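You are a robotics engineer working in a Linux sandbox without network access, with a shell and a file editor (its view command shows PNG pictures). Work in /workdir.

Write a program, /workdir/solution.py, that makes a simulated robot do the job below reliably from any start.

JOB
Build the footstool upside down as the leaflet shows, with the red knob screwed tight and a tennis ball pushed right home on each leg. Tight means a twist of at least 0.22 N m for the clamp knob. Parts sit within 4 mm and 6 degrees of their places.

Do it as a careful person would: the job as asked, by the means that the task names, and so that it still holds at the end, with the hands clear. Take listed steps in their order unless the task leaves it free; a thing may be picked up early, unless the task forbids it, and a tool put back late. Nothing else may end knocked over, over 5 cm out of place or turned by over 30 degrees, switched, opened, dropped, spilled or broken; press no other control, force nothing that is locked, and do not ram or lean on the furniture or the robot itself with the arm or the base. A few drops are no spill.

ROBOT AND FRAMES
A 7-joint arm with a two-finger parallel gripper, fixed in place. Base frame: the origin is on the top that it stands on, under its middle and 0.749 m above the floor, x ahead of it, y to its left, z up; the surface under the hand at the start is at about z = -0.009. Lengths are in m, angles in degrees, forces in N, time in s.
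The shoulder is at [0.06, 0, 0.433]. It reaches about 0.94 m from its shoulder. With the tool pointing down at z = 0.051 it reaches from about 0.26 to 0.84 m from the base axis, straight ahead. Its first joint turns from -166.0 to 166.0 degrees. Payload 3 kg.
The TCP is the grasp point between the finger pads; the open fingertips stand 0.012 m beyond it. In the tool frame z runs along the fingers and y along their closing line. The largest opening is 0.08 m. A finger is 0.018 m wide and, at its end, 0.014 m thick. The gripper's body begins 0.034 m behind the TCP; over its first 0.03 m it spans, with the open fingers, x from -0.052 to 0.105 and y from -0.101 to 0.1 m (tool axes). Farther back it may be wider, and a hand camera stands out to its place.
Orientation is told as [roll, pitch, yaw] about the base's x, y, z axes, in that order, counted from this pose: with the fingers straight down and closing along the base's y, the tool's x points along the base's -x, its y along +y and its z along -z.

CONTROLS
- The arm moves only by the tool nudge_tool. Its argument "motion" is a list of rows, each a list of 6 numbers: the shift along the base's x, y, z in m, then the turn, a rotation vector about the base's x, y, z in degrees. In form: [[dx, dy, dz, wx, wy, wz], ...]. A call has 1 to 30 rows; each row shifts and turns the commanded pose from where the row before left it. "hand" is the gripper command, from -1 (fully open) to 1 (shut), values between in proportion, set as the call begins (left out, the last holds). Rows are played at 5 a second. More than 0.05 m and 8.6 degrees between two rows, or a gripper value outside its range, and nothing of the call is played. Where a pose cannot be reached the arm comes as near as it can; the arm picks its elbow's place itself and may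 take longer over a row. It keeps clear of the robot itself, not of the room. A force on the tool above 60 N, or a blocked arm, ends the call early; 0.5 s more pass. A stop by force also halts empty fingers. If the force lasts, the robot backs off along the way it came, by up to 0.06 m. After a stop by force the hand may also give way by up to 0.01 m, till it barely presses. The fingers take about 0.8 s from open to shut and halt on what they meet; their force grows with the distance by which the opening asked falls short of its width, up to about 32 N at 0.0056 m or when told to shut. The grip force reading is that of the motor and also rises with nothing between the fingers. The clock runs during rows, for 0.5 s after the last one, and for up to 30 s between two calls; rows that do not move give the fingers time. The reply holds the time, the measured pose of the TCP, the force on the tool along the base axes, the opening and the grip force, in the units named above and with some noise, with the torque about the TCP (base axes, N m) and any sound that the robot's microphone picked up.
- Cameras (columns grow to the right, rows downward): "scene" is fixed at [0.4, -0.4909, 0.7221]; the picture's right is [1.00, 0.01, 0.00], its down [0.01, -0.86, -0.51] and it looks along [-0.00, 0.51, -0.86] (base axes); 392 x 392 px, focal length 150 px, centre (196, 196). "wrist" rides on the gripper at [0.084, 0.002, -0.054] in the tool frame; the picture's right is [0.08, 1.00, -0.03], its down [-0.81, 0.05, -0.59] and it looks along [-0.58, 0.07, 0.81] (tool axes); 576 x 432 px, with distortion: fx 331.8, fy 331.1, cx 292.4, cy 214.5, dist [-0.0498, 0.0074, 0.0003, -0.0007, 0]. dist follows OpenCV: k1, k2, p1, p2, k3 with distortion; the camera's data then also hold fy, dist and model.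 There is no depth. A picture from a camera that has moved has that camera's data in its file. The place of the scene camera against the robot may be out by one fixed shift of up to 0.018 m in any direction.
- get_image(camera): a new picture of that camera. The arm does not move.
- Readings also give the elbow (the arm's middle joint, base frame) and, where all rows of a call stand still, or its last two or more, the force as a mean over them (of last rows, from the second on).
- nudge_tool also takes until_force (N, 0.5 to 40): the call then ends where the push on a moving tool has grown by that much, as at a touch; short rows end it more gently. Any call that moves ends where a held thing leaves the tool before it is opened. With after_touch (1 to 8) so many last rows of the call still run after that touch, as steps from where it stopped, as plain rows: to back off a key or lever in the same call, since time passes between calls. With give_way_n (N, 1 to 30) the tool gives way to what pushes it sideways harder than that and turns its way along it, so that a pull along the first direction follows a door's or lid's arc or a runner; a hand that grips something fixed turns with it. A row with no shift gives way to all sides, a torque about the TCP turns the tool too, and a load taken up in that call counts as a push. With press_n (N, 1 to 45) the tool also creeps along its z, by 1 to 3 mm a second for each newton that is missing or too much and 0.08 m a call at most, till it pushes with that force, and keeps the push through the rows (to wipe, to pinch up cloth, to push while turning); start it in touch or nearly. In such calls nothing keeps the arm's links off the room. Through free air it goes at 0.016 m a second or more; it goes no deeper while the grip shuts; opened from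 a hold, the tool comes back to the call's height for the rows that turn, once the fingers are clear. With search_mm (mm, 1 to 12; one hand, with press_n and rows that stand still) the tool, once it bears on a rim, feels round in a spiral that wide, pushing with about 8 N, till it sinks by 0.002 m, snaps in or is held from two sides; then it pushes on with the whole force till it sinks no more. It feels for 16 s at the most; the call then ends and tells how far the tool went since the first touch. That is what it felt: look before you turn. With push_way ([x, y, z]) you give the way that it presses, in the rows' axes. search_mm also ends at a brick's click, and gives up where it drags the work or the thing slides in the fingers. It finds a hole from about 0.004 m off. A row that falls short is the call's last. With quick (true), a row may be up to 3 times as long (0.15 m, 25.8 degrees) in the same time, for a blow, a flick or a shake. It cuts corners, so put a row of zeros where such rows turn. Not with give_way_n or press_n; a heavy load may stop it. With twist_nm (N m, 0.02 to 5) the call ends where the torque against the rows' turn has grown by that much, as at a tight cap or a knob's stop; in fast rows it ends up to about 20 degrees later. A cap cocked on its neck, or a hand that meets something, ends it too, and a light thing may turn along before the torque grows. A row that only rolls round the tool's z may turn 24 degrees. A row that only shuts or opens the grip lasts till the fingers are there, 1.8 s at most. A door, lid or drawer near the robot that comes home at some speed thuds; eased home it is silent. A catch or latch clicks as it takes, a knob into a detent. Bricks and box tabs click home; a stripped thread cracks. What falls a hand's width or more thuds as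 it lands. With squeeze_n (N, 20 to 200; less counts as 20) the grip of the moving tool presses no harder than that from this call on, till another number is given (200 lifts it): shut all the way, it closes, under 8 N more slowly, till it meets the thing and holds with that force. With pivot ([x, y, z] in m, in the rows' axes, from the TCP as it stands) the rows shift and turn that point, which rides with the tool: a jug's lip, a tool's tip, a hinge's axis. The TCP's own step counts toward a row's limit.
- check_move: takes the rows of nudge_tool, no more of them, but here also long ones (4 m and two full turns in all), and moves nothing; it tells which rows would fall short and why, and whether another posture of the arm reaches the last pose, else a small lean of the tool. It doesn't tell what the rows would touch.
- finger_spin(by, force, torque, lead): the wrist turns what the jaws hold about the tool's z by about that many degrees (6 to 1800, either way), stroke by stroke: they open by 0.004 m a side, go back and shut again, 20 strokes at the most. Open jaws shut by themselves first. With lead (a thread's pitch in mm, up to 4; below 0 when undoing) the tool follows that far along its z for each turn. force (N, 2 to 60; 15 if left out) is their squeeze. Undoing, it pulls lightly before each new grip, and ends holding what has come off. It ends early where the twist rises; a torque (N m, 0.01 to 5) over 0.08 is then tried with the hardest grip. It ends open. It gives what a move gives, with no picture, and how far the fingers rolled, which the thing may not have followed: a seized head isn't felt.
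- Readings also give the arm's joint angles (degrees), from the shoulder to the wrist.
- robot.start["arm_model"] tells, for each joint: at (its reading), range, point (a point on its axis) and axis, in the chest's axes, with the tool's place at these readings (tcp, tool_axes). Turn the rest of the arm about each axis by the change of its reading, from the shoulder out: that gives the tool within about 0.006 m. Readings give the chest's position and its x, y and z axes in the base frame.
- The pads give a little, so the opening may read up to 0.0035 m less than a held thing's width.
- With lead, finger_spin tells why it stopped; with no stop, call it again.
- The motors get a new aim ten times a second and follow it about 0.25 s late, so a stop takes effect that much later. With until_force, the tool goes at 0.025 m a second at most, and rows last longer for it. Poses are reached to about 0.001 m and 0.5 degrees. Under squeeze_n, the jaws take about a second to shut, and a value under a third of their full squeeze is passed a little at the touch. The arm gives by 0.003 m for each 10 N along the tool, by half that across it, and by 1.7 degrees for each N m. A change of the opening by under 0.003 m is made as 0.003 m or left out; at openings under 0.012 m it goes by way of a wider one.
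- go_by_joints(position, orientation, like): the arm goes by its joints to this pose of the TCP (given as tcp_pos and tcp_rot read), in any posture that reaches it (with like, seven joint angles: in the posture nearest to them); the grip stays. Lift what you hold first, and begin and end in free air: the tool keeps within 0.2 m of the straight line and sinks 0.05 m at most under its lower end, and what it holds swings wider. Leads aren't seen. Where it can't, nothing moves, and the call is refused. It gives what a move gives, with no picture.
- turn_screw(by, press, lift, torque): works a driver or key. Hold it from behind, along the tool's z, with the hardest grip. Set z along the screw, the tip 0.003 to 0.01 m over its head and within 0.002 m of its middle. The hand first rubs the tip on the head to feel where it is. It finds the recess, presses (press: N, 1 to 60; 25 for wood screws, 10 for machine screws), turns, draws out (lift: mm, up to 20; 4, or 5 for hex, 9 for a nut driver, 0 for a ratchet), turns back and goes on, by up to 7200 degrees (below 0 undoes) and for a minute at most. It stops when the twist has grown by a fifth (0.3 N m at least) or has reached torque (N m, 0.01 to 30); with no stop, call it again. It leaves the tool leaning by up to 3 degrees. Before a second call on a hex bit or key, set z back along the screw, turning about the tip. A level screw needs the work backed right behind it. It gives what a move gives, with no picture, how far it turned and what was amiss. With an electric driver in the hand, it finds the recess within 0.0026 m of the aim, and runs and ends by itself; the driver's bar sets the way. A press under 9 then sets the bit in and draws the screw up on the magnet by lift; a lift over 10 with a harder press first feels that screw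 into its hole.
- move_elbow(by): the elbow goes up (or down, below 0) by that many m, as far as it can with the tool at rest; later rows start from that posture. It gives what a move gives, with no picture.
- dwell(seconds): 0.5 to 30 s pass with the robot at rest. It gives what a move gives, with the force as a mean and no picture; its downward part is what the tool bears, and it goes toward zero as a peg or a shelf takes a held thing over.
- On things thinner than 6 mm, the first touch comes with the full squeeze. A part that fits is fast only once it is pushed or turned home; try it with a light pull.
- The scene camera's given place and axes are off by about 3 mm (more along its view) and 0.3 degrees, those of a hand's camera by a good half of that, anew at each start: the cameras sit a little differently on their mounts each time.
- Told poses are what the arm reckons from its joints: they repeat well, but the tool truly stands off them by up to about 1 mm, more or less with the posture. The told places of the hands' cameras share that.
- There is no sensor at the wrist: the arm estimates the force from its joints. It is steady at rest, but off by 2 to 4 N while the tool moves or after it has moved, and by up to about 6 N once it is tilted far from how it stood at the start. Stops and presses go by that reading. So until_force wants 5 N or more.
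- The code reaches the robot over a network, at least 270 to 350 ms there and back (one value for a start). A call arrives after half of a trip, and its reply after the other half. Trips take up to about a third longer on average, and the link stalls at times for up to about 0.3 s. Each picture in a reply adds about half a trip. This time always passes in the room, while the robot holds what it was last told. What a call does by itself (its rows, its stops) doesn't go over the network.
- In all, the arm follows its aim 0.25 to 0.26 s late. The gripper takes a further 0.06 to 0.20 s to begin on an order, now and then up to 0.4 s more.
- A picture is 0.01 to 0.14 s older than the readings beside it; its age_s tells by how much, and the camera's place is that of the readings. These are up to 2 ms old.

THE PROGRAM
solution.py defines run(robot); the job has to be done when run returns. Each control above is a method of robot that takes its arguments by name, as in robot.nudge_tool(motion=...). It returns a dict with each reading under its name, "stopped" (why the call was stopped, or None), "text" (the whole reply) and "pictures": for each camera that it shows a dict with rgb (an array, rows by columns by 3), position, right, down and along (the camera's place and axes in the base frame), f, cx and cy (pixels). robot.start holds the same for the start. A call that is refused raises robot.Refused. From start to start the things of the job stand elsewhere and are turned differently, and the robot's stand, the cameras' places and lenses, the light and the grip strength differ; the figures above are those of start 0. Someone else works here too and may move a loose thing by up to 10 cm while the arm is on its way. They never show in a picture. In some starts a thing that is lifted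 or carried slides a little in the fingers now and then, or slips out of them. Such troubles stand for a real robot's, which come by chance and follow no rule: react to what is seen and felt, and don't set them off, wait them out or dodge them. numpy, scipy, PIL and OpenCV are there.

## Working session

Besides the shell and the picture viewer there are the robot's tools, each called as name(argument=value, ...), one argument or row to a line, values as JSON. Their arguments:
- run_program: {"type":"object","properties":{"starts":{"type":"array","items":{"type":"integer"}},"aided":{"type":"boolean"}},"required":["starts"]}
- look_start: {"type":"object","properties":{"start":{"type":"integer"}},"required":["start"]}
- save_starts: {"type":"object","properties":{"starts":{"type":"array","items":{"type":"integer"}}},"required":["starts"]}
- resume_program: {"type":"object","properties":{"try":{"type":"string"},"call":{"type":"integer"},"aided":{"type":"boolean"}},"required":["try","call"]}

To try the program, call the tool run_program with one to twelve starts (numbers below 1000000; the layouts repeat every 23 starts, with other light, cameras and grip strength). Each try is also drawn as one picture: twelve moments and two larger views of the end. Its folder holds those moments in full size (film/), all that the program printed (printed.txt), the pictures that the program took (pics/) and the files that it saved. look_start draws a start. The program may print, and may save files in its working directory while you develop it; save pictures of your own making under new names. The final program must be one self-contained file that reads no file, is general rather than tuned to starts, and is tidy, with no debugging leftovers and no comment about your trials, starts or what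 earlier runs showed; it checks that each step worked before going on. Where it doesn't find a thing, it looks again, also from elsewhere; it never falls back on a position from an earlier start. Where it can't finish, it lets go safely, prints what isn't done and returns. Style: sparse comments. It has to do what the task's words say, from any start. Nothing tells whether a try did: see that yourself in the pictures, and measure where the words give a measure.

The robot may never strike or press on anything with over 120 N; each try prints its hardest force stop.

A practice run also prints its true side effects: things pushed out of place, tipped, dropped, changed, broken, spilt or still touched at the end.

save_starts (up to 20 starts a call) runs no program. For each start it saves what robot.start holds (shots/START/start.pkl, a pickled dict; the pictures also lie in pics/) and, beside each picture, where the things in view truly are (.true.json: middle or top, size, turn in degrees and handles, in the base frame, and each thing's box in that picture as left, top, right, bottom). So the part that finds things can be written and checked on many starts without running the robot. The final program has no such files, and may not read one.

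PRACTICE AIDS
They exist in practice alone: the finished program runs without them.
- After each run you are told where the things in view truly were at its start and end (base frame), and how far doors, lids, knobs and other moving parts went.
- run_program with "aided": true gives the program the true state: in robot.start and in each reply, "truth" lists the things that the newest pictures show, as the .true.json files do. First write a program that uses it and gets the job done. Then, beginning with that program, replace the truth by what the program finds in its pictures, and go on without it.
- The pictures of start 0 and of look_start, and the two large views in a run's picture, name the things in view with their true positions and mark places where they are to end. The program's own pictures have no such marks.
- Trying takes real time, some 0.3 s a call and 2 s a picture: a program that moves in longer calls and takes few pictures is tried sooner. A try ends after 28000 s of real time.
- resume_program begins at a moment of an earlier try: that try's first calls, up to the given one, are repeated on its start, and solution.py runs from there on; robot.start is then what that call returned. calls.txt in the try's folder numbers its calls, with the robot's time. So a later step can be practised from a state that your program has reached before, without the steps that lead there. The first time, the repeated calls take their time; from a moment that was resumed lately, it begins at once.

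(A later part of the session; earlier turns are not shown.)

View /workdir/tmp/scene_a.png

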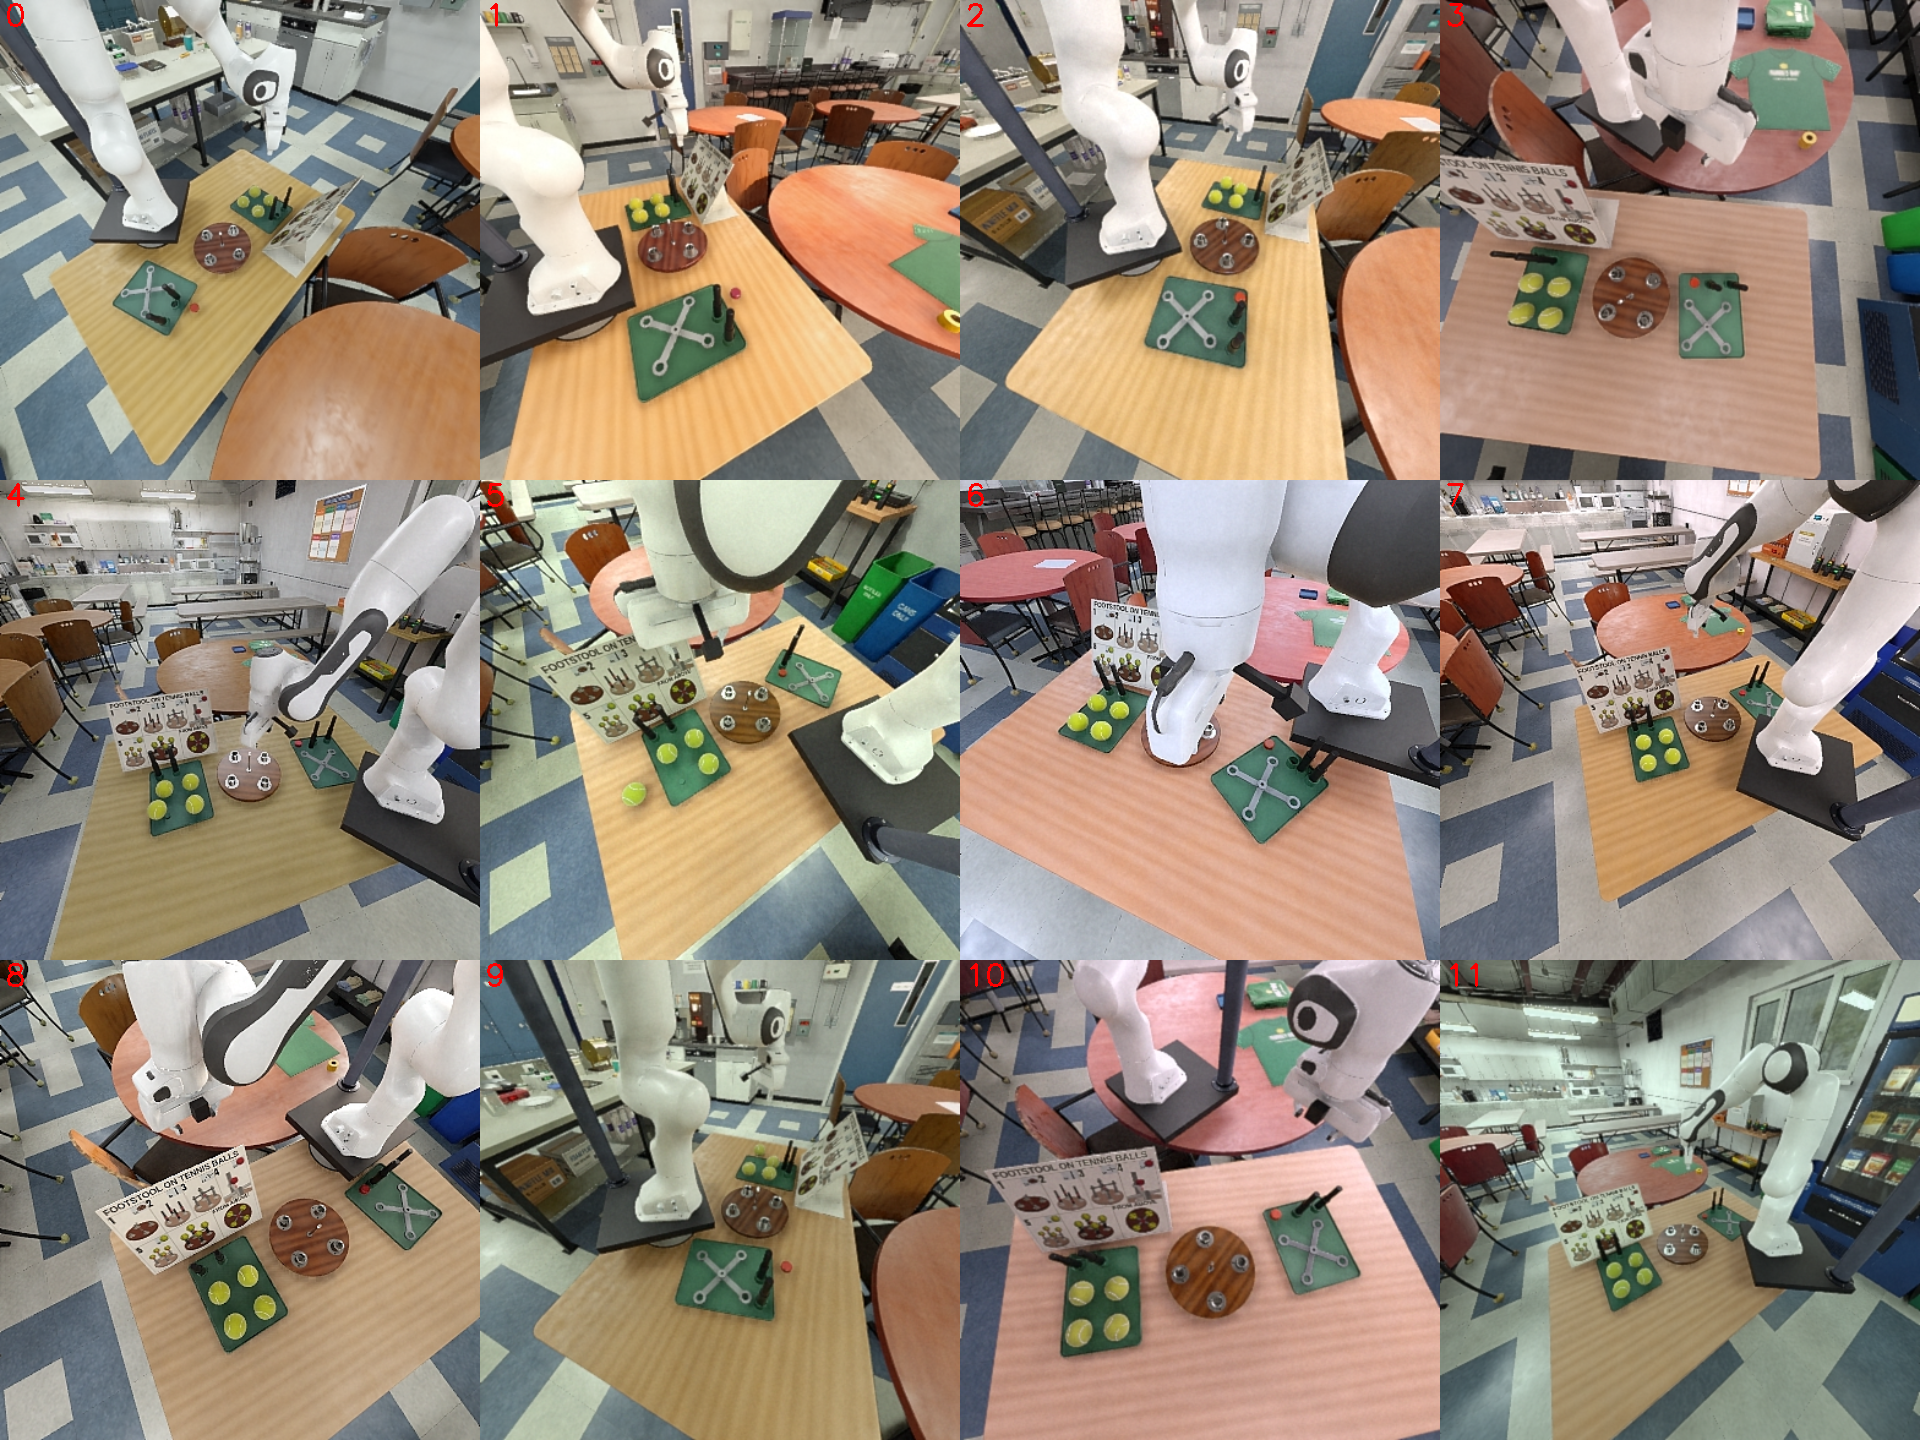

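View /workdir/tmp/scene_b.png

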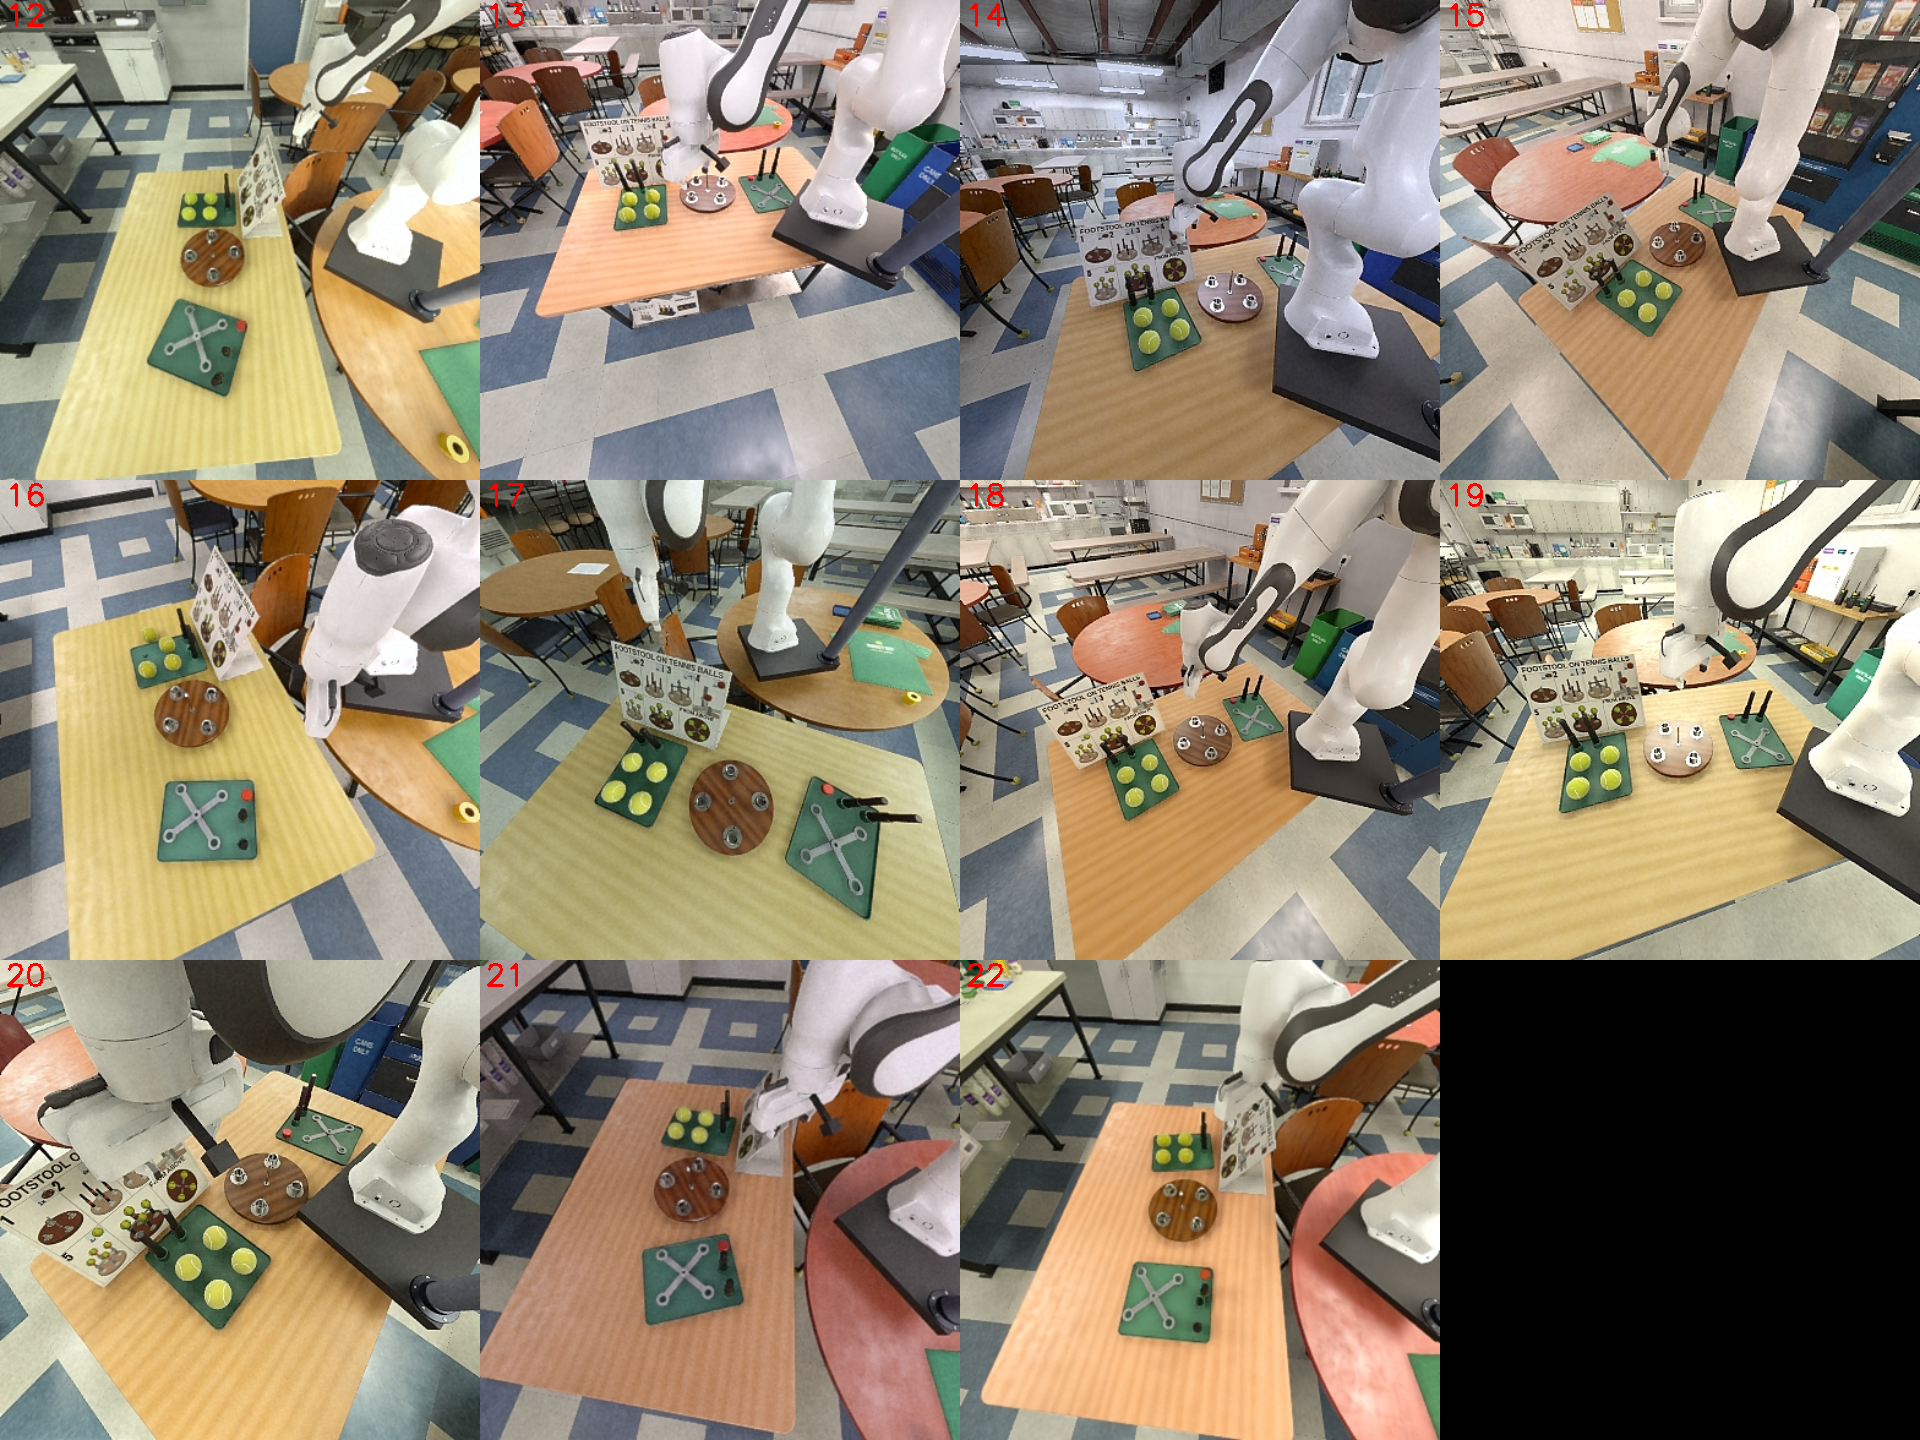

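View /workdir/tmp/wrist_a.png

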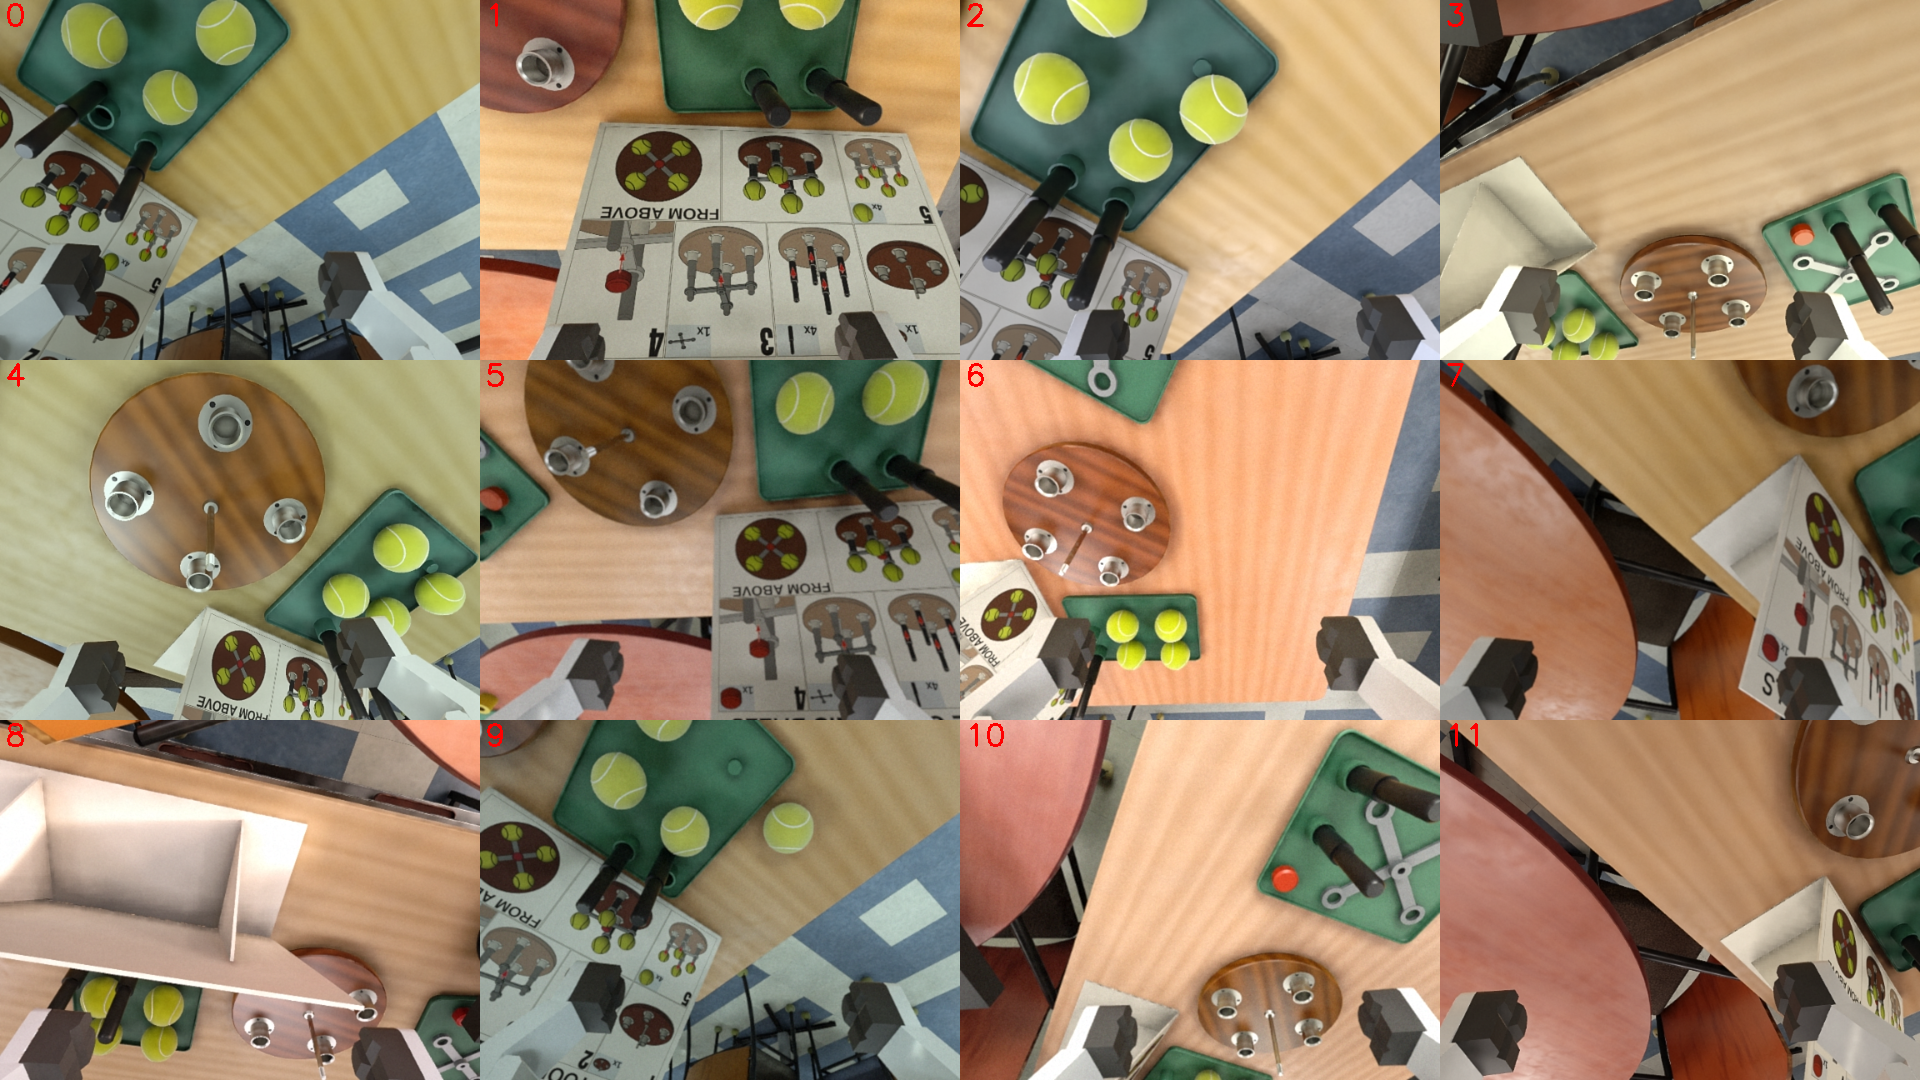

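View /workdir/tmp/wrist_b.png

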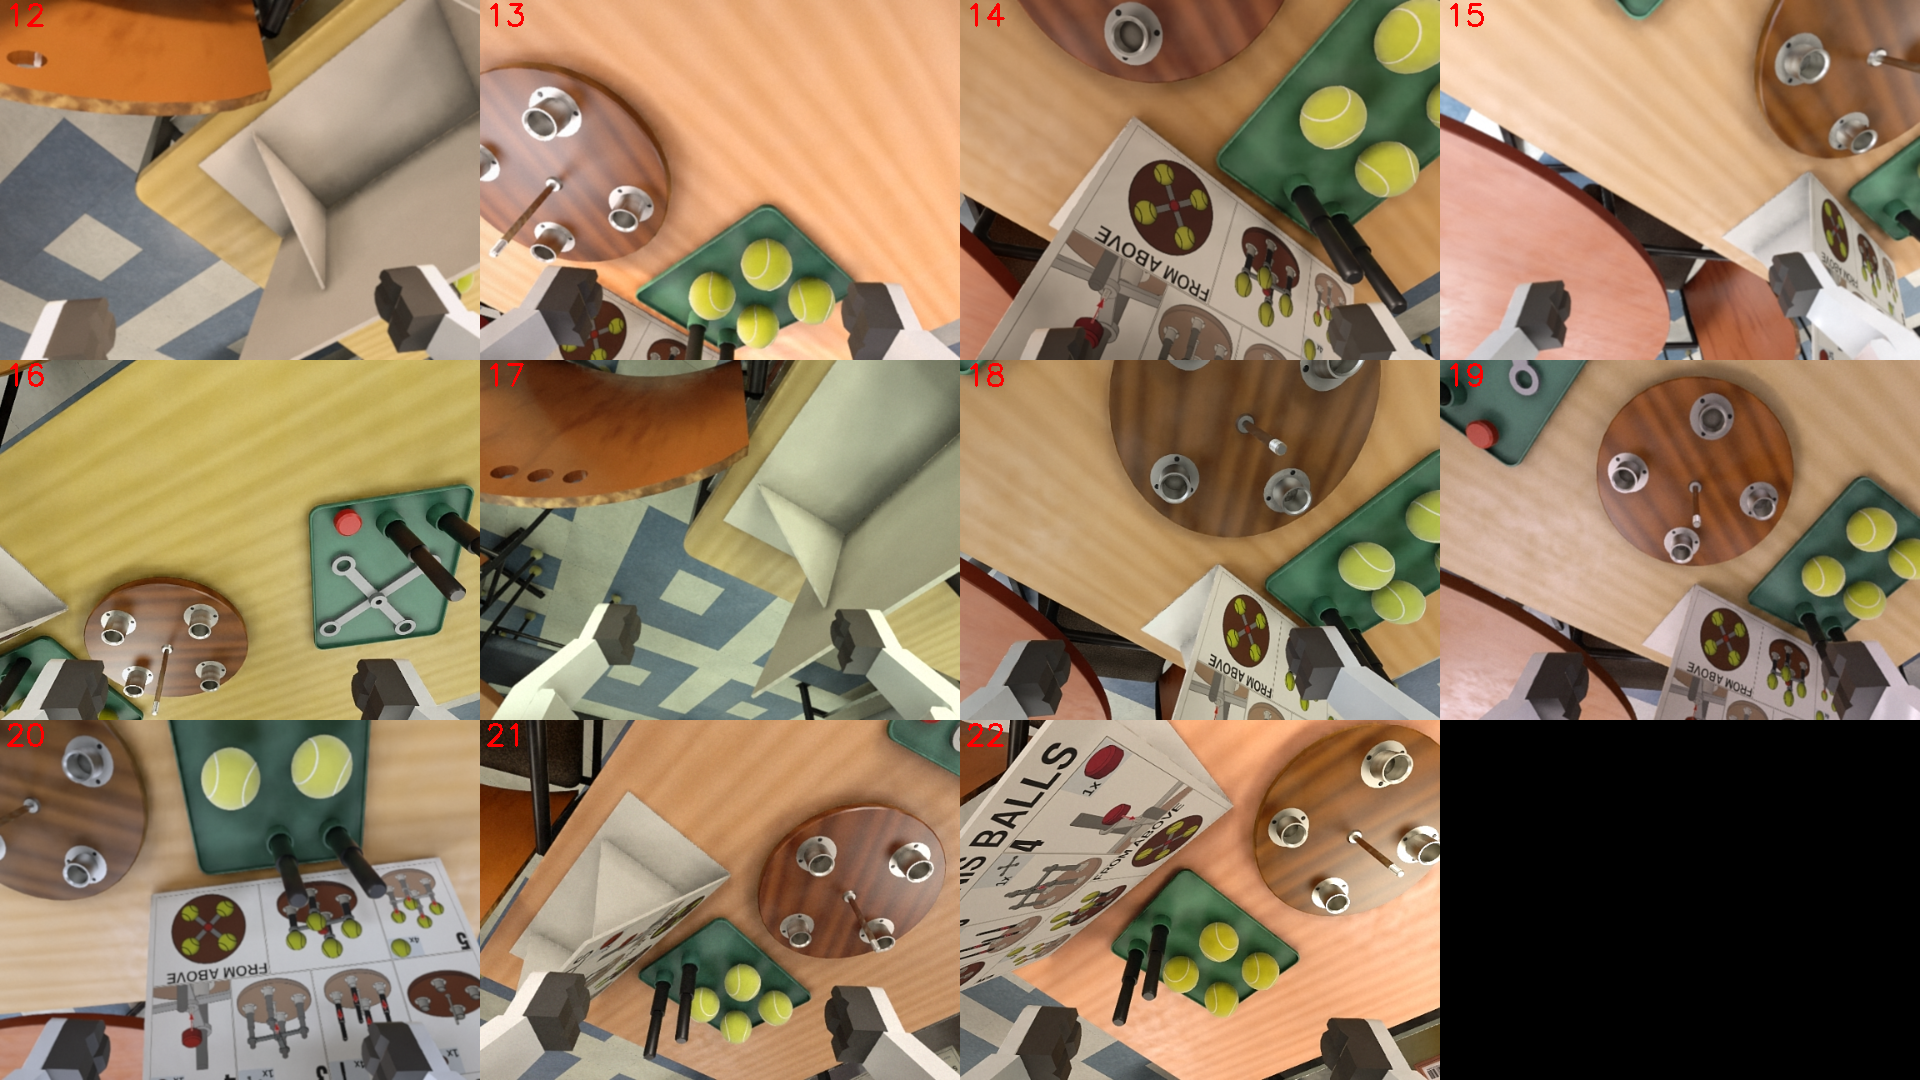

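```bash
cd /workdir; cat > dev/tab.py <<'E'
import json,numpy as np,collections
sz=collections.defaultdict(list)
for s in range(23):
    T=json.load(open(f'shots/{s}/pics/000_scene.true.json'))['things']
    o=[]
    for t in T:
        sz[t['name']].append(t['size']+[t['tilt']])
        c=t['centre'];n={'footstool leg':'L','tennis ball':'B','cross brace':'X','clamp knob':'K','footstool seat':'S','footstool leaflet':'F'}.get(t['name'])
        if n: o.append(f"{n}{np.hypot(c[0]-.06,c[1]):.2f}/{np.degrees(np.arctan2(c[1],c[0]-.06)):.0f}"+(f"z{t['foot_top_z'][0]*1000:.0f}" if n=='F' else ''))
    print(s,' '.join(o))
for k,v in sz.items():
    v=np.array(v);print(k,len(v),v.min(0),v.max(0))
T=json.load(open(f'shots/1/pics/000_scene.true.json'))['things']
for t in T: print(t)
E
python3 dev/tab.py
```

```text
0 L0.57/12 L0.34/-73 L0.50/7 L0.42/-80 X0.30/-93 B0.51/17 B0.44/11 B0.47/27 B0.38/22 K0.41/-65 F0.64/-3z-9
1 L0.58/52 L0.36/-38 L0.53/48 L0.41/-46 X0.27/-52 B0.52/58 B0.43/52 B0.47/69 B0.38/64 K0.41/-26 F0.64/38z-3 S0.28/25
2 L0.57/10 L0.41/-69 L0.52/5 L0.45/-76 X0.32/-85 B0.51/16 B0.42/9 B0.50/26 B0.37/22 K0.39/-59 F0.64/-3z-5
3 L0.58/8 L0.68/64 L0.56/15 L0.71/68 X0.79/59 B0.65/12 B0.63/20 B0.74/14 B0.73/21 K0.65/60
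4 L0.82/27 L0.32/-25 L0.76/25 L0.32/-41 X0.22/-17 B0.77/32 B0.68/29 B0.78/38 B0.65/37 S0.47/19
5 L0.68/67 L0.38/4 L0.62/63 L0.42/-4 X0.27/-10 B0.62/72 B0.53/67 B0.72/81 B0.49/77 K0.35/8 F0.74/54z-2 S0.37/49
6 L0.76/16 L0.25/83 L0.70/17 L0.27/90 X0.36/71 B0.77/22 B0.68/25 B0.80/28 B0.72/31 K0.24/58 S0.48/34
7 L0.57/12 L0.41/-67 L0.51/8 L0.45/-75 X0.30/-82 B0.51/19 B0.42/13 B0.48/30 B0.39/26 S0.29/-21 F0.64/-2z-9
8 L0.70/-87 L0.14/-10 L0.63/-86 L0.14/19 X0.28/-1 B0.70/-80 B0.61/-78 B0.73/-73 B0.65/-69 K0.15/-26 F0.63/-100z-3
9 L0.56/19 L0.35/-59 L0.53/14 L0.39/-67 X0.27/-74 B0.52/24 B0.44/18 B0.58/37 B0.39/30 K0.40/-47 F0.64/4z-3
10 L0.62/33 L0.66/97 L0.60/39 L0.70/102 X0.77/92 B0.69/37 B0.66/45 B0.78/39 B0.76/46 K0.62/92
11 L0.74/9 L0.38/-57 L0.68/6 L0.40/-67 X0.26/-64 B0.68/14 B0.60/10 B0.65/22 B0.56/19 S0.38/-6
12 L0.64/7 L0.67/71 L0.61/13 L0.73/74 X0.74/63 B0.70/12 B0.67/19 B0.80/15 B0.76/22 K0.59/67 F0.49/2z-3
13 L0.81/20 L0.34/-27 L0.75/18 L0.33/-39 X0.22/-19 B0.76/25 B0.67/23 B0.74/32 B0.64/31 S0.46/10
14 L0.58/9 L0.45/-78 L0.53/5 L0.47/-86 X0.32/-86 B0.52/15 B0.44/8 B0.47/25 B0.39/20 F0.64/-6z0 S0.28/-21
15 L0.57/10 L0.43/-76 L0.52/5 L0.46/-84 X0.31/-89 B0.51/16 B0.43/9 B0.46/26 B0.37/20 S0.28/-25
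16 L0.69/-4 L0.69/59 L0.64/3 L0.74/63 X0.77/51 B0.75/1 B0.71/8 B0.84/-2 B0.80/10 K0.63/57
17 L0.67/32 L0.69/94 L0.64/37 L0.74/97 X0.77/87 B0.73/36 B0.70/43 B0.82/39 B0.79/45 K0.64/91 F0.50/31z-7
18 L0.80/18 L0.38/-40 L0.74/16 L0.36/-50 X0.26/-29 B0.75/23 B0.66/20 B0.71/30 B0.62/28 S0.44/6 F0.83/8z-9
19 L0.83/29 L0.33/-21 L0.77/27 L0.31/-32 X0.22/-7 B0.78/34 B0.69/31 B0.75/41 B0.66/39 K0.38/-15 S0.47/21
20 L0.59/64 L0.38/-20 L0.54/60 L0.42/-27 X0.30/-36 B0.53/70 B0.45/64 B0.49/80 B0.40/76 K0.34/-9 F0.66/51z-4 S0.29/37
21 L0.70/19 L0.58/75 L0.67/24 L0.58/81 X0.69/73 B0.77/23 B0.73/30 B0.86/25 B0.83/32 K0.56/68 F0.55/15z-8 S0.67/48
22 L0.72/11 L0.62/69 L0.68/15 L0.67/75 X0.76/65 B0.78/16 B0.72/22 B0.85/20 B0.81/25 K0.60/64 F0.54/7z-4 S0.66/41
footstool leg 92 [0.023 0.023 0.148 0.   ] [0.025 0.025 0.16  0.   ]
cross brace 23 [0.153 0.153 0.015 0.   ] [0.165 0.165 0.016 0.   ]
tennis ball 92 [0.06  0.06  0.057 0.   ] [0.065 0.065 0.062 6.   ]
clamp knob 16 [0.031 0.031 0.021 0.   ] [0.034 0.034 0.023 0.   ]
tennis ball tray 11 [0.207 0.263 0.027 0.   ] [0.219 0.279 0.029 0.   ]
footstool leaflet 14 [0.388 0.178 0.245 0.   ] [0.419 0.192 0.265 0.   ]
footstool seat 14 [0.25  0.25  0.127 0.   ] [0.27  0.27  0.137 0.   ]
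brace tray 8 [0.204 0.259 0.027 0.   ] [0.22  0.28  0.029 0.   ]
{'name': 'footstool leg', 'centre': [0.415, 0.46, 0.081], 'size': [0.025, 0.025, 0.16], 'yaw': -80.0, 'tilt': 0, 'foot_top_z': [0.001, 0.161], 'box': [152, 138, 158, 160]}
{'name': 'footstool leg', 'centre': [0.343, -0.223, 0.081], 'size': [0.025, 0.025, 0.16], 'yaw': -151.0, 'tilt': 0, 'foot_top_z': [0.001, 0.161], 'box': [190, 232, 198, 260]}
{'name': 'footstool leg', 'centre': [0.415, 0.39, 0.081], 'size': [0.025, 0.025, 0.16], 'yaw': 158.0, 'tilt': 0, 'foot_top_z': [0.001, 0.161], 'box': [156, 143, 163, 166]}
{'name': 'footstool leg', 'centre': [0.342, -0.293, 0.081], 'size': [0.025, 0.025, 0.16], 'yaw': -135.0, 'tilt': 0, 'foot_top_z': [0.001, 0.161], 'box': [199, 251, 208, 279]}
{'name': 'cross brace', 'centre': [0.223, -0.21, 0.009], 'size': [0.165, 0.165, 0.016], 'yaw': 93.0, 'tilt': 0, 'foot_top_z': [0.001, 0.017], 'box': [131, 242, 191, 307]}
{'name': 'tennis ball', 'centre': [0.33, 0.44, 0.032], 'size': [0.065, 0.065, 0.062], 'yaw': 114.0, 'tilt': 0, 'foot_top_z': [0.001, 0.063], 'box': [139, 158, 150, 168]}
{'name': 'tennis ball', 'centre': [0.33, 0.341, 0.032], 'size': [0.065, 0.065, 0.062], 'yaw': 152.0, 'tilt': 0, 'foot_top_z': [0.001, 0.063], 'box': [143, 166, 155, 177]}
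{'name': 'tennis ball', 'centre': [0.23, 0.44, 0.032], 'size': [0.065, 0.065, 0.062], 'yaw': 132.0, 'tilt': 0, 'foot_top_z': [0.001, 0.063], 'box': [122, 162, 134, 172]}
{'name': 'tennis ball', 'centre': [0.23, 0.341, 0.032], 'size': [0.065, 0.065, 0.062], 'yaw': 83.0, 'tilt': 0, 'foot_top_z': [0.001, 0.063], 'box': [124, 170, 137, 182]}
{'name': 'clamp knob', 'centre': [0.426, -0.181, 0.009], 'size': [0.034, 0.034, 0.023], 'yaw': 150.0, 'tilt': 0, 'foot_top_z': [-0.003, 0.02], 'box': [204, 235, 213, 244]}
{'name': 'footstool leaflet', 'centre': [0.569, 0.393, 0.125], 'size': [0.404, 0.185, 0.255], 'yaw': -93.0, 'tilt': 0, 'foot_top_z': [-0.003, 0.253], 'box': [162, 110, 211, 184]}
{'name': 'tennis ball tray', 'centre': [0.315, 0.39, 0.012], 'size': [0.219, 0.279, 0.029], 'yaw': -90.0, 'tilt': 0, 'foot_top_z': [-0.003, 0.026], 'box': [118, 158, 173, 189]}
{'name': 'footstool seat', 'centre': [0.314, 0.12, 0.066], 'size': [0.269, 0.269, 0.137], 'yaw': -108.0, 'tilt': 0, 'foot_top_z': [-0.003, 0.134], 'box': [129, 179, 186, 223]}
```

```bash
cd /workdir; cat > dev/base.py <<'E'
import numpy as np, cv2, pickle, os, time
from scipy.spatial.transform import Rotation as Rot
DOWN=np.diag([-1.,1,-1])
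def rz(a): return Rot.from_euler('z',a,degrees=True).as_matrix()
def ry(a): return Rot.from_euler('y',a,degrees=True).as_matrix()
def rx(a): return Rot.from_euler('x',a,degrees=True).as_matrix()
class A:
    def __init__(s,robot):
        s.r=robot; s.last=robot.start; s.n=0
    @property
    def p(s): return np.array(s.last['tcp_pos'])
    @property
    def R(s): return Rot.from_euler('xyz',s.last['tcp_rot'],degrees=True).as_matrix()@DOWN
    def show(s,tag=''):
        l=s.last
        print(tag,'t',l['t'],l['tcp_pos'],l['tcp_rot'],'F',l['wrist_force'],'T',l['wrist_torque'],'gap',l['finger_gap'],l['grasp_force'],'stop',l['stopped'],{k:v for k,v in l.items() if k not in ('t','tcp_pos','tcp_rot','wrist_force','wrist_torque','finger_gap','grasp_force','stopped','text','pictures','truth','joint angles','elbow','chest position','chest axes','arm_model')})
    def go(s,p=None,R=None,step=0.04,**k):
        p=s.p if p is None else np.array(p,float); R=s.R if R is None else R
        d=p-s.p; w=Rot.from_matrix(R@s.R.T).as_rotvec(degrees=True)
        n=int(max(1,np.ceil(np.linalg.norm(d)/step),np.ceil(np.linalg.norm(w)/8)))
        rows=[[float(v) for v in np.r_[d,w]/n]]*n
        for i in range(0,n,30):
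            s.last=s.r.nudge_tool(motion=rows[i:i+30],**k)
            if s.last['stopped']: break
        return s.last
    def still(s,n=3,**k):
        s.last=s.r.nudge_tool(motion=[[0]*6]*n,**k); return s.last
    def pic(s,name=None,cam='wrist'):
        r=s.r.get_image(camera=cam)
        s.n+=1
        pickle.dump(r,open(f'{name or s.n}.pkl','wb'))
        return r
def things(r,name): return [t for t in r['truth'] if t['name']==name] if isinstance(r['truth'],list) else [t for t in r['truth']['things'] if t['name']==name]
E
cat dev/base.py > solution.py; cat >> solution.py <<'E'
def run(robot):
    print(os.getcwd(), os.listdir('.'), os.path.exists('/workdir/dev'))
    print([m for m in dir(robot) if not m.startswith('_')])
    a=A(robot)
    print(str(robot.start['truth'])[:600])
    t0=time.time()
    a.go([0.42,0.393,0.30],ry(-25)@DOWN); print(a.last['text'], a.last.keys(), a.last['pictures'].keys(),time.time()-t0)
    r=a.pic('leaf'); print(r['text'],r.keys(),time.time()-t0)
    a.go([0.40,0.12,0.30],DOWN)
    a.go([0.27,0.12,0.2],ry(15)@DOWN); a.show(); a.pic('seat1')
    a.go([0.314,0.12,0.19],rz(70)@DOWN); a.show(); a.pic('seat2')
    a.go([0.33,-0.02,0.13],rz(90)@ry(-20)@DOWN); a.show(); a.pic('seat3')
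    a.go([0.33,-0.02,0.25],DOWN)
    a.go([0.45,-0.13,0.25],rz(-120)@DOWN)
    a.go([0.43,-0.15,0.15],rz(-120)@DOWN); a.show(); a.pic('leg')
    a.go([0.23,-0.21,0.22],rz(-90)@DOWN)
    a.go([0.23,-0.19,0.17],rz(-90)@ry(15)@DOWN); a.show(); a.pic('brace')
    print(robot.check_move(motion=[[0.7,0,0,0,0,0]]))
    print(robot.check_move(motion=[[0.1,0,0,0,0,0]]))
E
```

```text
(no output)
```

run_program(
  starts=[1],
  aided=true,
)

```text
start 1: the program ran to its end; ended at 24 s after 18 calls; force stops 0; side effects: none; picture: runs/004_start1/film.png
truly, at the start (base frame, m): footstool leg middle [0.415, 0.46, 0.081], turned -80.0 degrees; footstool leg middle [0.343, -0.223, 0.081], turned -151.0 degrees; footstool leg middle [0.415, 0.39, 0.081], turned 158.0 degrees; footstool leg middle [0.342, -0.293, 0.081], turned -135.0 degrees; cross brace middle [0.223, -0.21, 0.009], turned 93.0 degrees; tennis ball middle [0.33, 0.44, 0.032], turned 114.0 degrees; tennis ball middle [0.33, 0.341, 0.032], turned 152.0 degrees; tennis ball middle [0.23, 0.44, 0.032], turned 132.0 degrees; tennis ball middle [0.23, 0.341, 0.032], turned 83.0 degrees; clamp knob middle [0.426, -0.181, 0.009], turned 150.0 degrees; footstool leaflet middle [0.569, 0.393, 0.125], turned -93.0 degrees; tennis ball tray middle [0.315, 0.39, 0.012], turned -90.0 degrees; footstool seat middle [0.314, 0.12, 0.066], turned -108.0 degrees
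truly, at the end (base frame, m): footstool leg middle [0.343, -0.223, 0.081], turned -151.0 degrees; footstool leg middle [0.342, -0.293, 0.081], turned -135.0 degrees; cross brace middle [0.223, -0.21, 0.009], turned 93.0 degrees; clamp knob middle [0.426, -0.181, 0.009], turned 150.0 degrees; brace tray middle [0.243, -0.222, 0.012], turned -91.0 degrees; footstool seat middle [0.314, 0.12, 0.066], turned -108.0 degrees
, 0.062], 'yaw': 132.0, 'tilt': 0, 'foot_top_z': [0.001, 0.063]}, {'name': 'tennis ball', 'centre': [0.23, 0.341, 0.032], 'size': [0.065, 0.065, 0.062], 'yaw': 83.0, 'tilt': 0, 'foot_top_z': [0.001, 0.063]}, {'name': 'clamp knob', 'centre': [0.426, -0.181, 0.009], 'size': [0.034, 0.034, 0.023], 'yaw': 150.0, 'tilt': 0, 'foot_top_z': [-0.003, 0.02]}, {'name': 'brace tray', 'centre': [0.243, -0.222, 0.012], 'size': [0.219, 0.279, 0.029], 'yaw': -91.0, 'tilt': 0, 'foot_top_z': [-0.003, 0.026]}, {'name': 'footstool seat', 'centre': [0.314, 0.12, 0.066], 'size': [0.269, 0.269, 0.137], 'yaw': -108.0, 'tilt': 0, 'foot_top_z': [-0.003, 0.134]}], 'pictures': {}}
{'stopped': None, 'text': 'every row is in reach', 'every row is in reach': '', 'truth': [{'name': 'footstool leg', 'centre': [0.415, 0.46, 0.081], 'size': [0.025, 0.025, 0.16], 'yaw': -80.0, 'tilt': 0, 'foot_top_z': [0.001, 0.161]}, {'name': 'footstool leg', 'centre': [0.343, -0.223, 0.081], 'size': [0.025, 0.025, 0.16], 'yaw': -151.0, 'tilt': 0, 'foot_top_z': [0.001, 0.161]}, {'name': 'footstool leg', 'centre': [0.415, 0.39, 0.081], 'size': [0.025, 0.025, 0.16], 'yaw': 158.0, 'tilt': 0, 'foot_top_z': [0.001, 0.161]}, {'name': 'footstool leg', 'centre': [0.342, -0.293, 0.081], 'size': [0.025, 0.025, 0.16], 'yaw': -135.0, 'tilt': 0, 'foot_top_z': [0.001, 0.161]}, {'name': 'cross brace', 'centre': [0.223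, -0.21, 0.009], 'size': [0.165, 0.165, 0.016], 'yaw': 93.0, 'tilt': 0, 'foot_top_z': [0.001, 0.017]}, {'name': 'tennis ball', 'centre': [0.33, 0.44, 0.032], 'size': [0.065, 0.065, 0.062], 'yaw': 114.0, 'tilt': 0, 'foot_top_z': [0.001, 0.063]}, {'name': 'tennis ball', 'centre': [0.33, 0.341, 0.032], 'size': [0.065, 0.065, 0.062], 'yaw': 152.0, 'tilt': 0, 'foot_top_z': [0.001, 0.063]}, {'name': 'tennis ball', 'centre': [0.23, 0.44, 0.032], 'size': [0.065, 0.065, 0.062], 'yaw': 132.0, 'tilt': 0, 'foot_top_z': [0.001, 0.063]}, {'name': 'tennis ball', 'centre': [0.23, 0.341, 0.032], 'size': [0.065, 0.065, 0.062], 'yaw': 83.0, 'tilt': 0, 'foot_top_z': [0.001, 0.063]}, {'name': 'clamp knob', 'centre': [0.426, -0.181, 0.009], 'size': [0.034, 0.034, 0.023], 'yaw': 150.0, 'tilt': 0, 'foot_top_z': [-0.003, 0.02]}, {'name': 'brace tray', 'centre': [0.243, -0.222, 0.012], 'size': [0.219, 0.279, 0.029], 'yaw': -91.0, 'tilt': 0, 'foot_top_z': [-0.003, 0.026]}, {'name': 'footstool seat', 'centre': [0.314, 0.12, 0.066], 'size': [0.269, 0.269, 0.137], 'yaw': -108.0, 'tilt': 0, 'foot_top_z': [-0.003, 0.134]}], 'pictures': {}}
```

```bash
cd /workdir; ls -R runs/004_start1 | head -60; cut -c1-500 runs/004_start1/printed.txt; cat runs/004_start1/calls.txt | cut -c1-150 | head
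```

```text
runs/004_start1:
brace.pkl
calls.txt
film
film.png
leaf.pkl
leg.pkl
pics
printed.txt
seat1.pkl
seat2.pkl
seat3.pkl
solution.py

runs/004_start1/film:
00_0s.png
01_0s.png
02_7s.png
03_7s.png
04_12s.png
05_12s.png
06_19s.png
07_19s.png
08_24s.png
09_24s.png
10_24s.png
11_24s.png

runs/004_start1/pics:
000_scene.json
000_scene.png
000_wrist.json
000_wrist.png
002_wrist.json
002_wrist.png
006_wrist.json
006_wrist.png
008_wrist.json
008_wrist.png
010_wrist.json
010_wrist.png
016_wrist.json
016_wrist.png
019_wrist.json
019_wrist.png
/workdir/runs/004_start1 ['.link', 'solution.py', 'printed.txt', 'pics'] True
['Refused', 'start']
[{'name': 'footstool leg', 'centre': [0.415, 0.46, 0.081], 'size': [0.025, 0.025, 0.16], 'yaw': -80.0, 'tilt': 0, 'foot_top_z': [0.001, 0.161]}, {'name': 'footstool leg', 'centre': [0.343, -0.223, 0.081], 'size': [0.025, 0.025, 0.16], 'yaw': -151.0, 'tilt': 0, 'foot_top_z': [0.001, 0.161]}, {'name': 'footstool leg', 'centre': [0.415, 0.39, 0.081], 'size': [0.025, 0.025, 0.16], 'yaw': 158.0, 'tilt': 0, 'foot_top_z': [0.001, 0.161]}, {'name': 'footstool leg', 'centre': [0.342, -0.293, 0.081], 'siz
t: 1.5
tcp_pos: [0.42, 0.393, 0.3003]
tcp_rot: [0.1, -25.1, -0.2]
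wrist_force: [0.7, 0.5, 1.8]
wrist_torque: [-0.16, -0.05, 0.24]
finger_gap: 0.08
grasp_force: 0.1
joint angles: [47.7, 4.7, 1.0, 138.0, -44.6, 27.2, 87.3]
elbow: [0.132, 0.0809, 0.7408]
joints allow a turn about the tool's z of: [30.0, -290.0]
chest position: [-0.0, 0.0, 0.433]
chest axes: [[1.0, 0.0, 0.0], [0.0, 1.0, 0.0], [0.0, 0.0, 1.0]] dict_keys(['stopped', 'text', 't', 'tcp_pos', 'tcp_rot', 'wrist_force', 'wrist_torque', 'finger_gap', 'grasp_force', 'joint angles', 'elbow', "joints allow a turn about the tool's z of", 'chest position', 'chest axes', 'truth', 'pictures']) dict_keys([]) 0.9216442108154297
taken dict_keys(['stopped', 'text', 'taken', 'truth', 'pictures']) 2.04764461517334
 t 6.9 [0.2701, 0.1195, 0.1998] [-0.6, 14.9, -0.4] F [-0.4, -0.1, -0.3] T [0.13, -0.1, 0.05] gap 0.08 0.1 stop None {"joints allow a turn about the tool's z of": [70.0, -60.0]}
 t 10.0 [0.314, 0.1205, 0.1901] [0.1, 0.2, 70.4] F [-0.8, 1.6, 0.9] T [-0.32, -0.05, 0.18] gap 0.08 0.1 stop None {"joints allow a turn about the tool's z of": [130.0, 0.0]}
 t 11.6 [0.3144, 0.1206, 0.1903] [0.1, 0.2, 70.1] F [-0.3, 0.9, 0.3] T [-0.26, -0.1, 0.22] gap 0.08 0.0 stop None {'out of reach, approached as far as the arm can': "row 1 (row 1: the arm would meet the robot's body; short by 0.038 m and 7.0 degrees)", "joints allow a turn about the tool's z of": [130.0, 0.0]}
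 t 20.1 [0.4293, -0.1502, 0.1499] [-0.2, -0.1, -120.0] F [-0.3, -0.3, 1.5] T [0.19, 0.04, 0.05] gap 0.08 0.1 stop None {"joints allow a turn about the tool's z of": [320.0, 0.0]}
 t 22.7 [0.4242, -0.1519, 0.1518] [-0.2, -0.1, -119.5] F [-1.0, -0.1, 2.1] T [-0.01, -0.06, 0.15] gap 0.08 0.0 stop None {'out of reach, approached as far as the arm can': 'row 1 (row 1: joint 7 at its end (1 is at the shoulder); short by 0.04 m and 7.0 degrees)', "joints allow a turn about the tool's z of": [330.0, 0.0]}
{'stopped': None, 'text': 'would fall short: row 1 (row 1: joint 7 at its end (1 is at the shoulder); short by 0.575 m and 0.0 degrees; no clear posture reaches the last pose from here)', 'would fall short': 'row 1 (row 1: joint 7 at its end (1 is at the shoulder); short by 0.575 m and 0.0 degrees; no clear posture reaches the last pose from here)', 'truth': [{'name': 'footstool leg', 'centre': [0.415, 0.46, 0.081], 'size': [0.025, 0.025, 0.16], 'yaw': -80.0, 'tilt': 0, 'foot_top_z': [0.001, 0.1
{'stopped': None, 'text': 'every row is in reach', 'every row is in reach': '', 'truth': [{'name': 'footstool leg', 'centre': [0.415, 0.46, 0.081], 'size': [0.025, 0.025, 0.16], 'yaw': -80.0, 'tilt': 0, 'foot_top_z': [0.001, 0.161]}, {'name': 'footstool leg', 'centre': [0.343, -0.223, 0.081], 'size': [0.025, 0.025, 0.16], 'yaw': -151.0, 'tilt': 0, 'foot_top_z': [0.001, 0.161]}, {'name': 'footstool leg', 'centre': [0.415, 0.39, 0.081], 'size': [0.025, 0.025, 0.16], 'yaw': 158.0, 'tilt': 0, 'foot_
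1 1.5 s nudge_tool
2 1.9 s get_image
3 4.3 s nudge_tool
4 6.9 s nudge_tool
5 7.2 s get_image
6 10.0 s nudge_tool
7 10.4 s get_image
8 11.6 s nudge_tool
9 12.0 s get_image
10 13.2 s nudge_tool
```

```bash
cd /workdir; cat > dev/m.py <<'E'
import sys,cv2,numpy as np
# usage: m.py out cols scale files...
out,cols,sc=sys.argv[1],int(sys.argv[2]),float(sys.argv[3])
ims=[]
for f in sys.argv[4:]:
    im=cv2.imread(f); im=cv2.resize(im,(int(576*sc),int(432*sc)),interpolation=cv2.INTER_AREA if sc<1 else cv2.INTER_CUBIC)
    cv2.putText(im,f.split('/')[-1][:-4],(3,14),0,.5,(255,0,255),1); ims.append(im)
while len(ims)%cols: ims.append(ims[0]*0)
cv2.imwrite(out,np.vstack([np.hstack(ims[i:i+cols]) for i in range(0,len(ims),cols)]))
E
P=runs/004_start1/pics; python3 dev/m.py tmp/a.png 2 1.3 $P/006_wrist.png $P/008_wrist.png $P/016_wrist.png $P/019_wrist.png
python3 -c "
import cv2
im=cv2.imread('$P/002_wrist.png');cv2.imwrite('tmp/b.png',cv2.resize(im[::-1,::-1],None,fx=2,fy=2,interpolation=cv2.INTER_CUBIC))"
```

```text
(no output)
```

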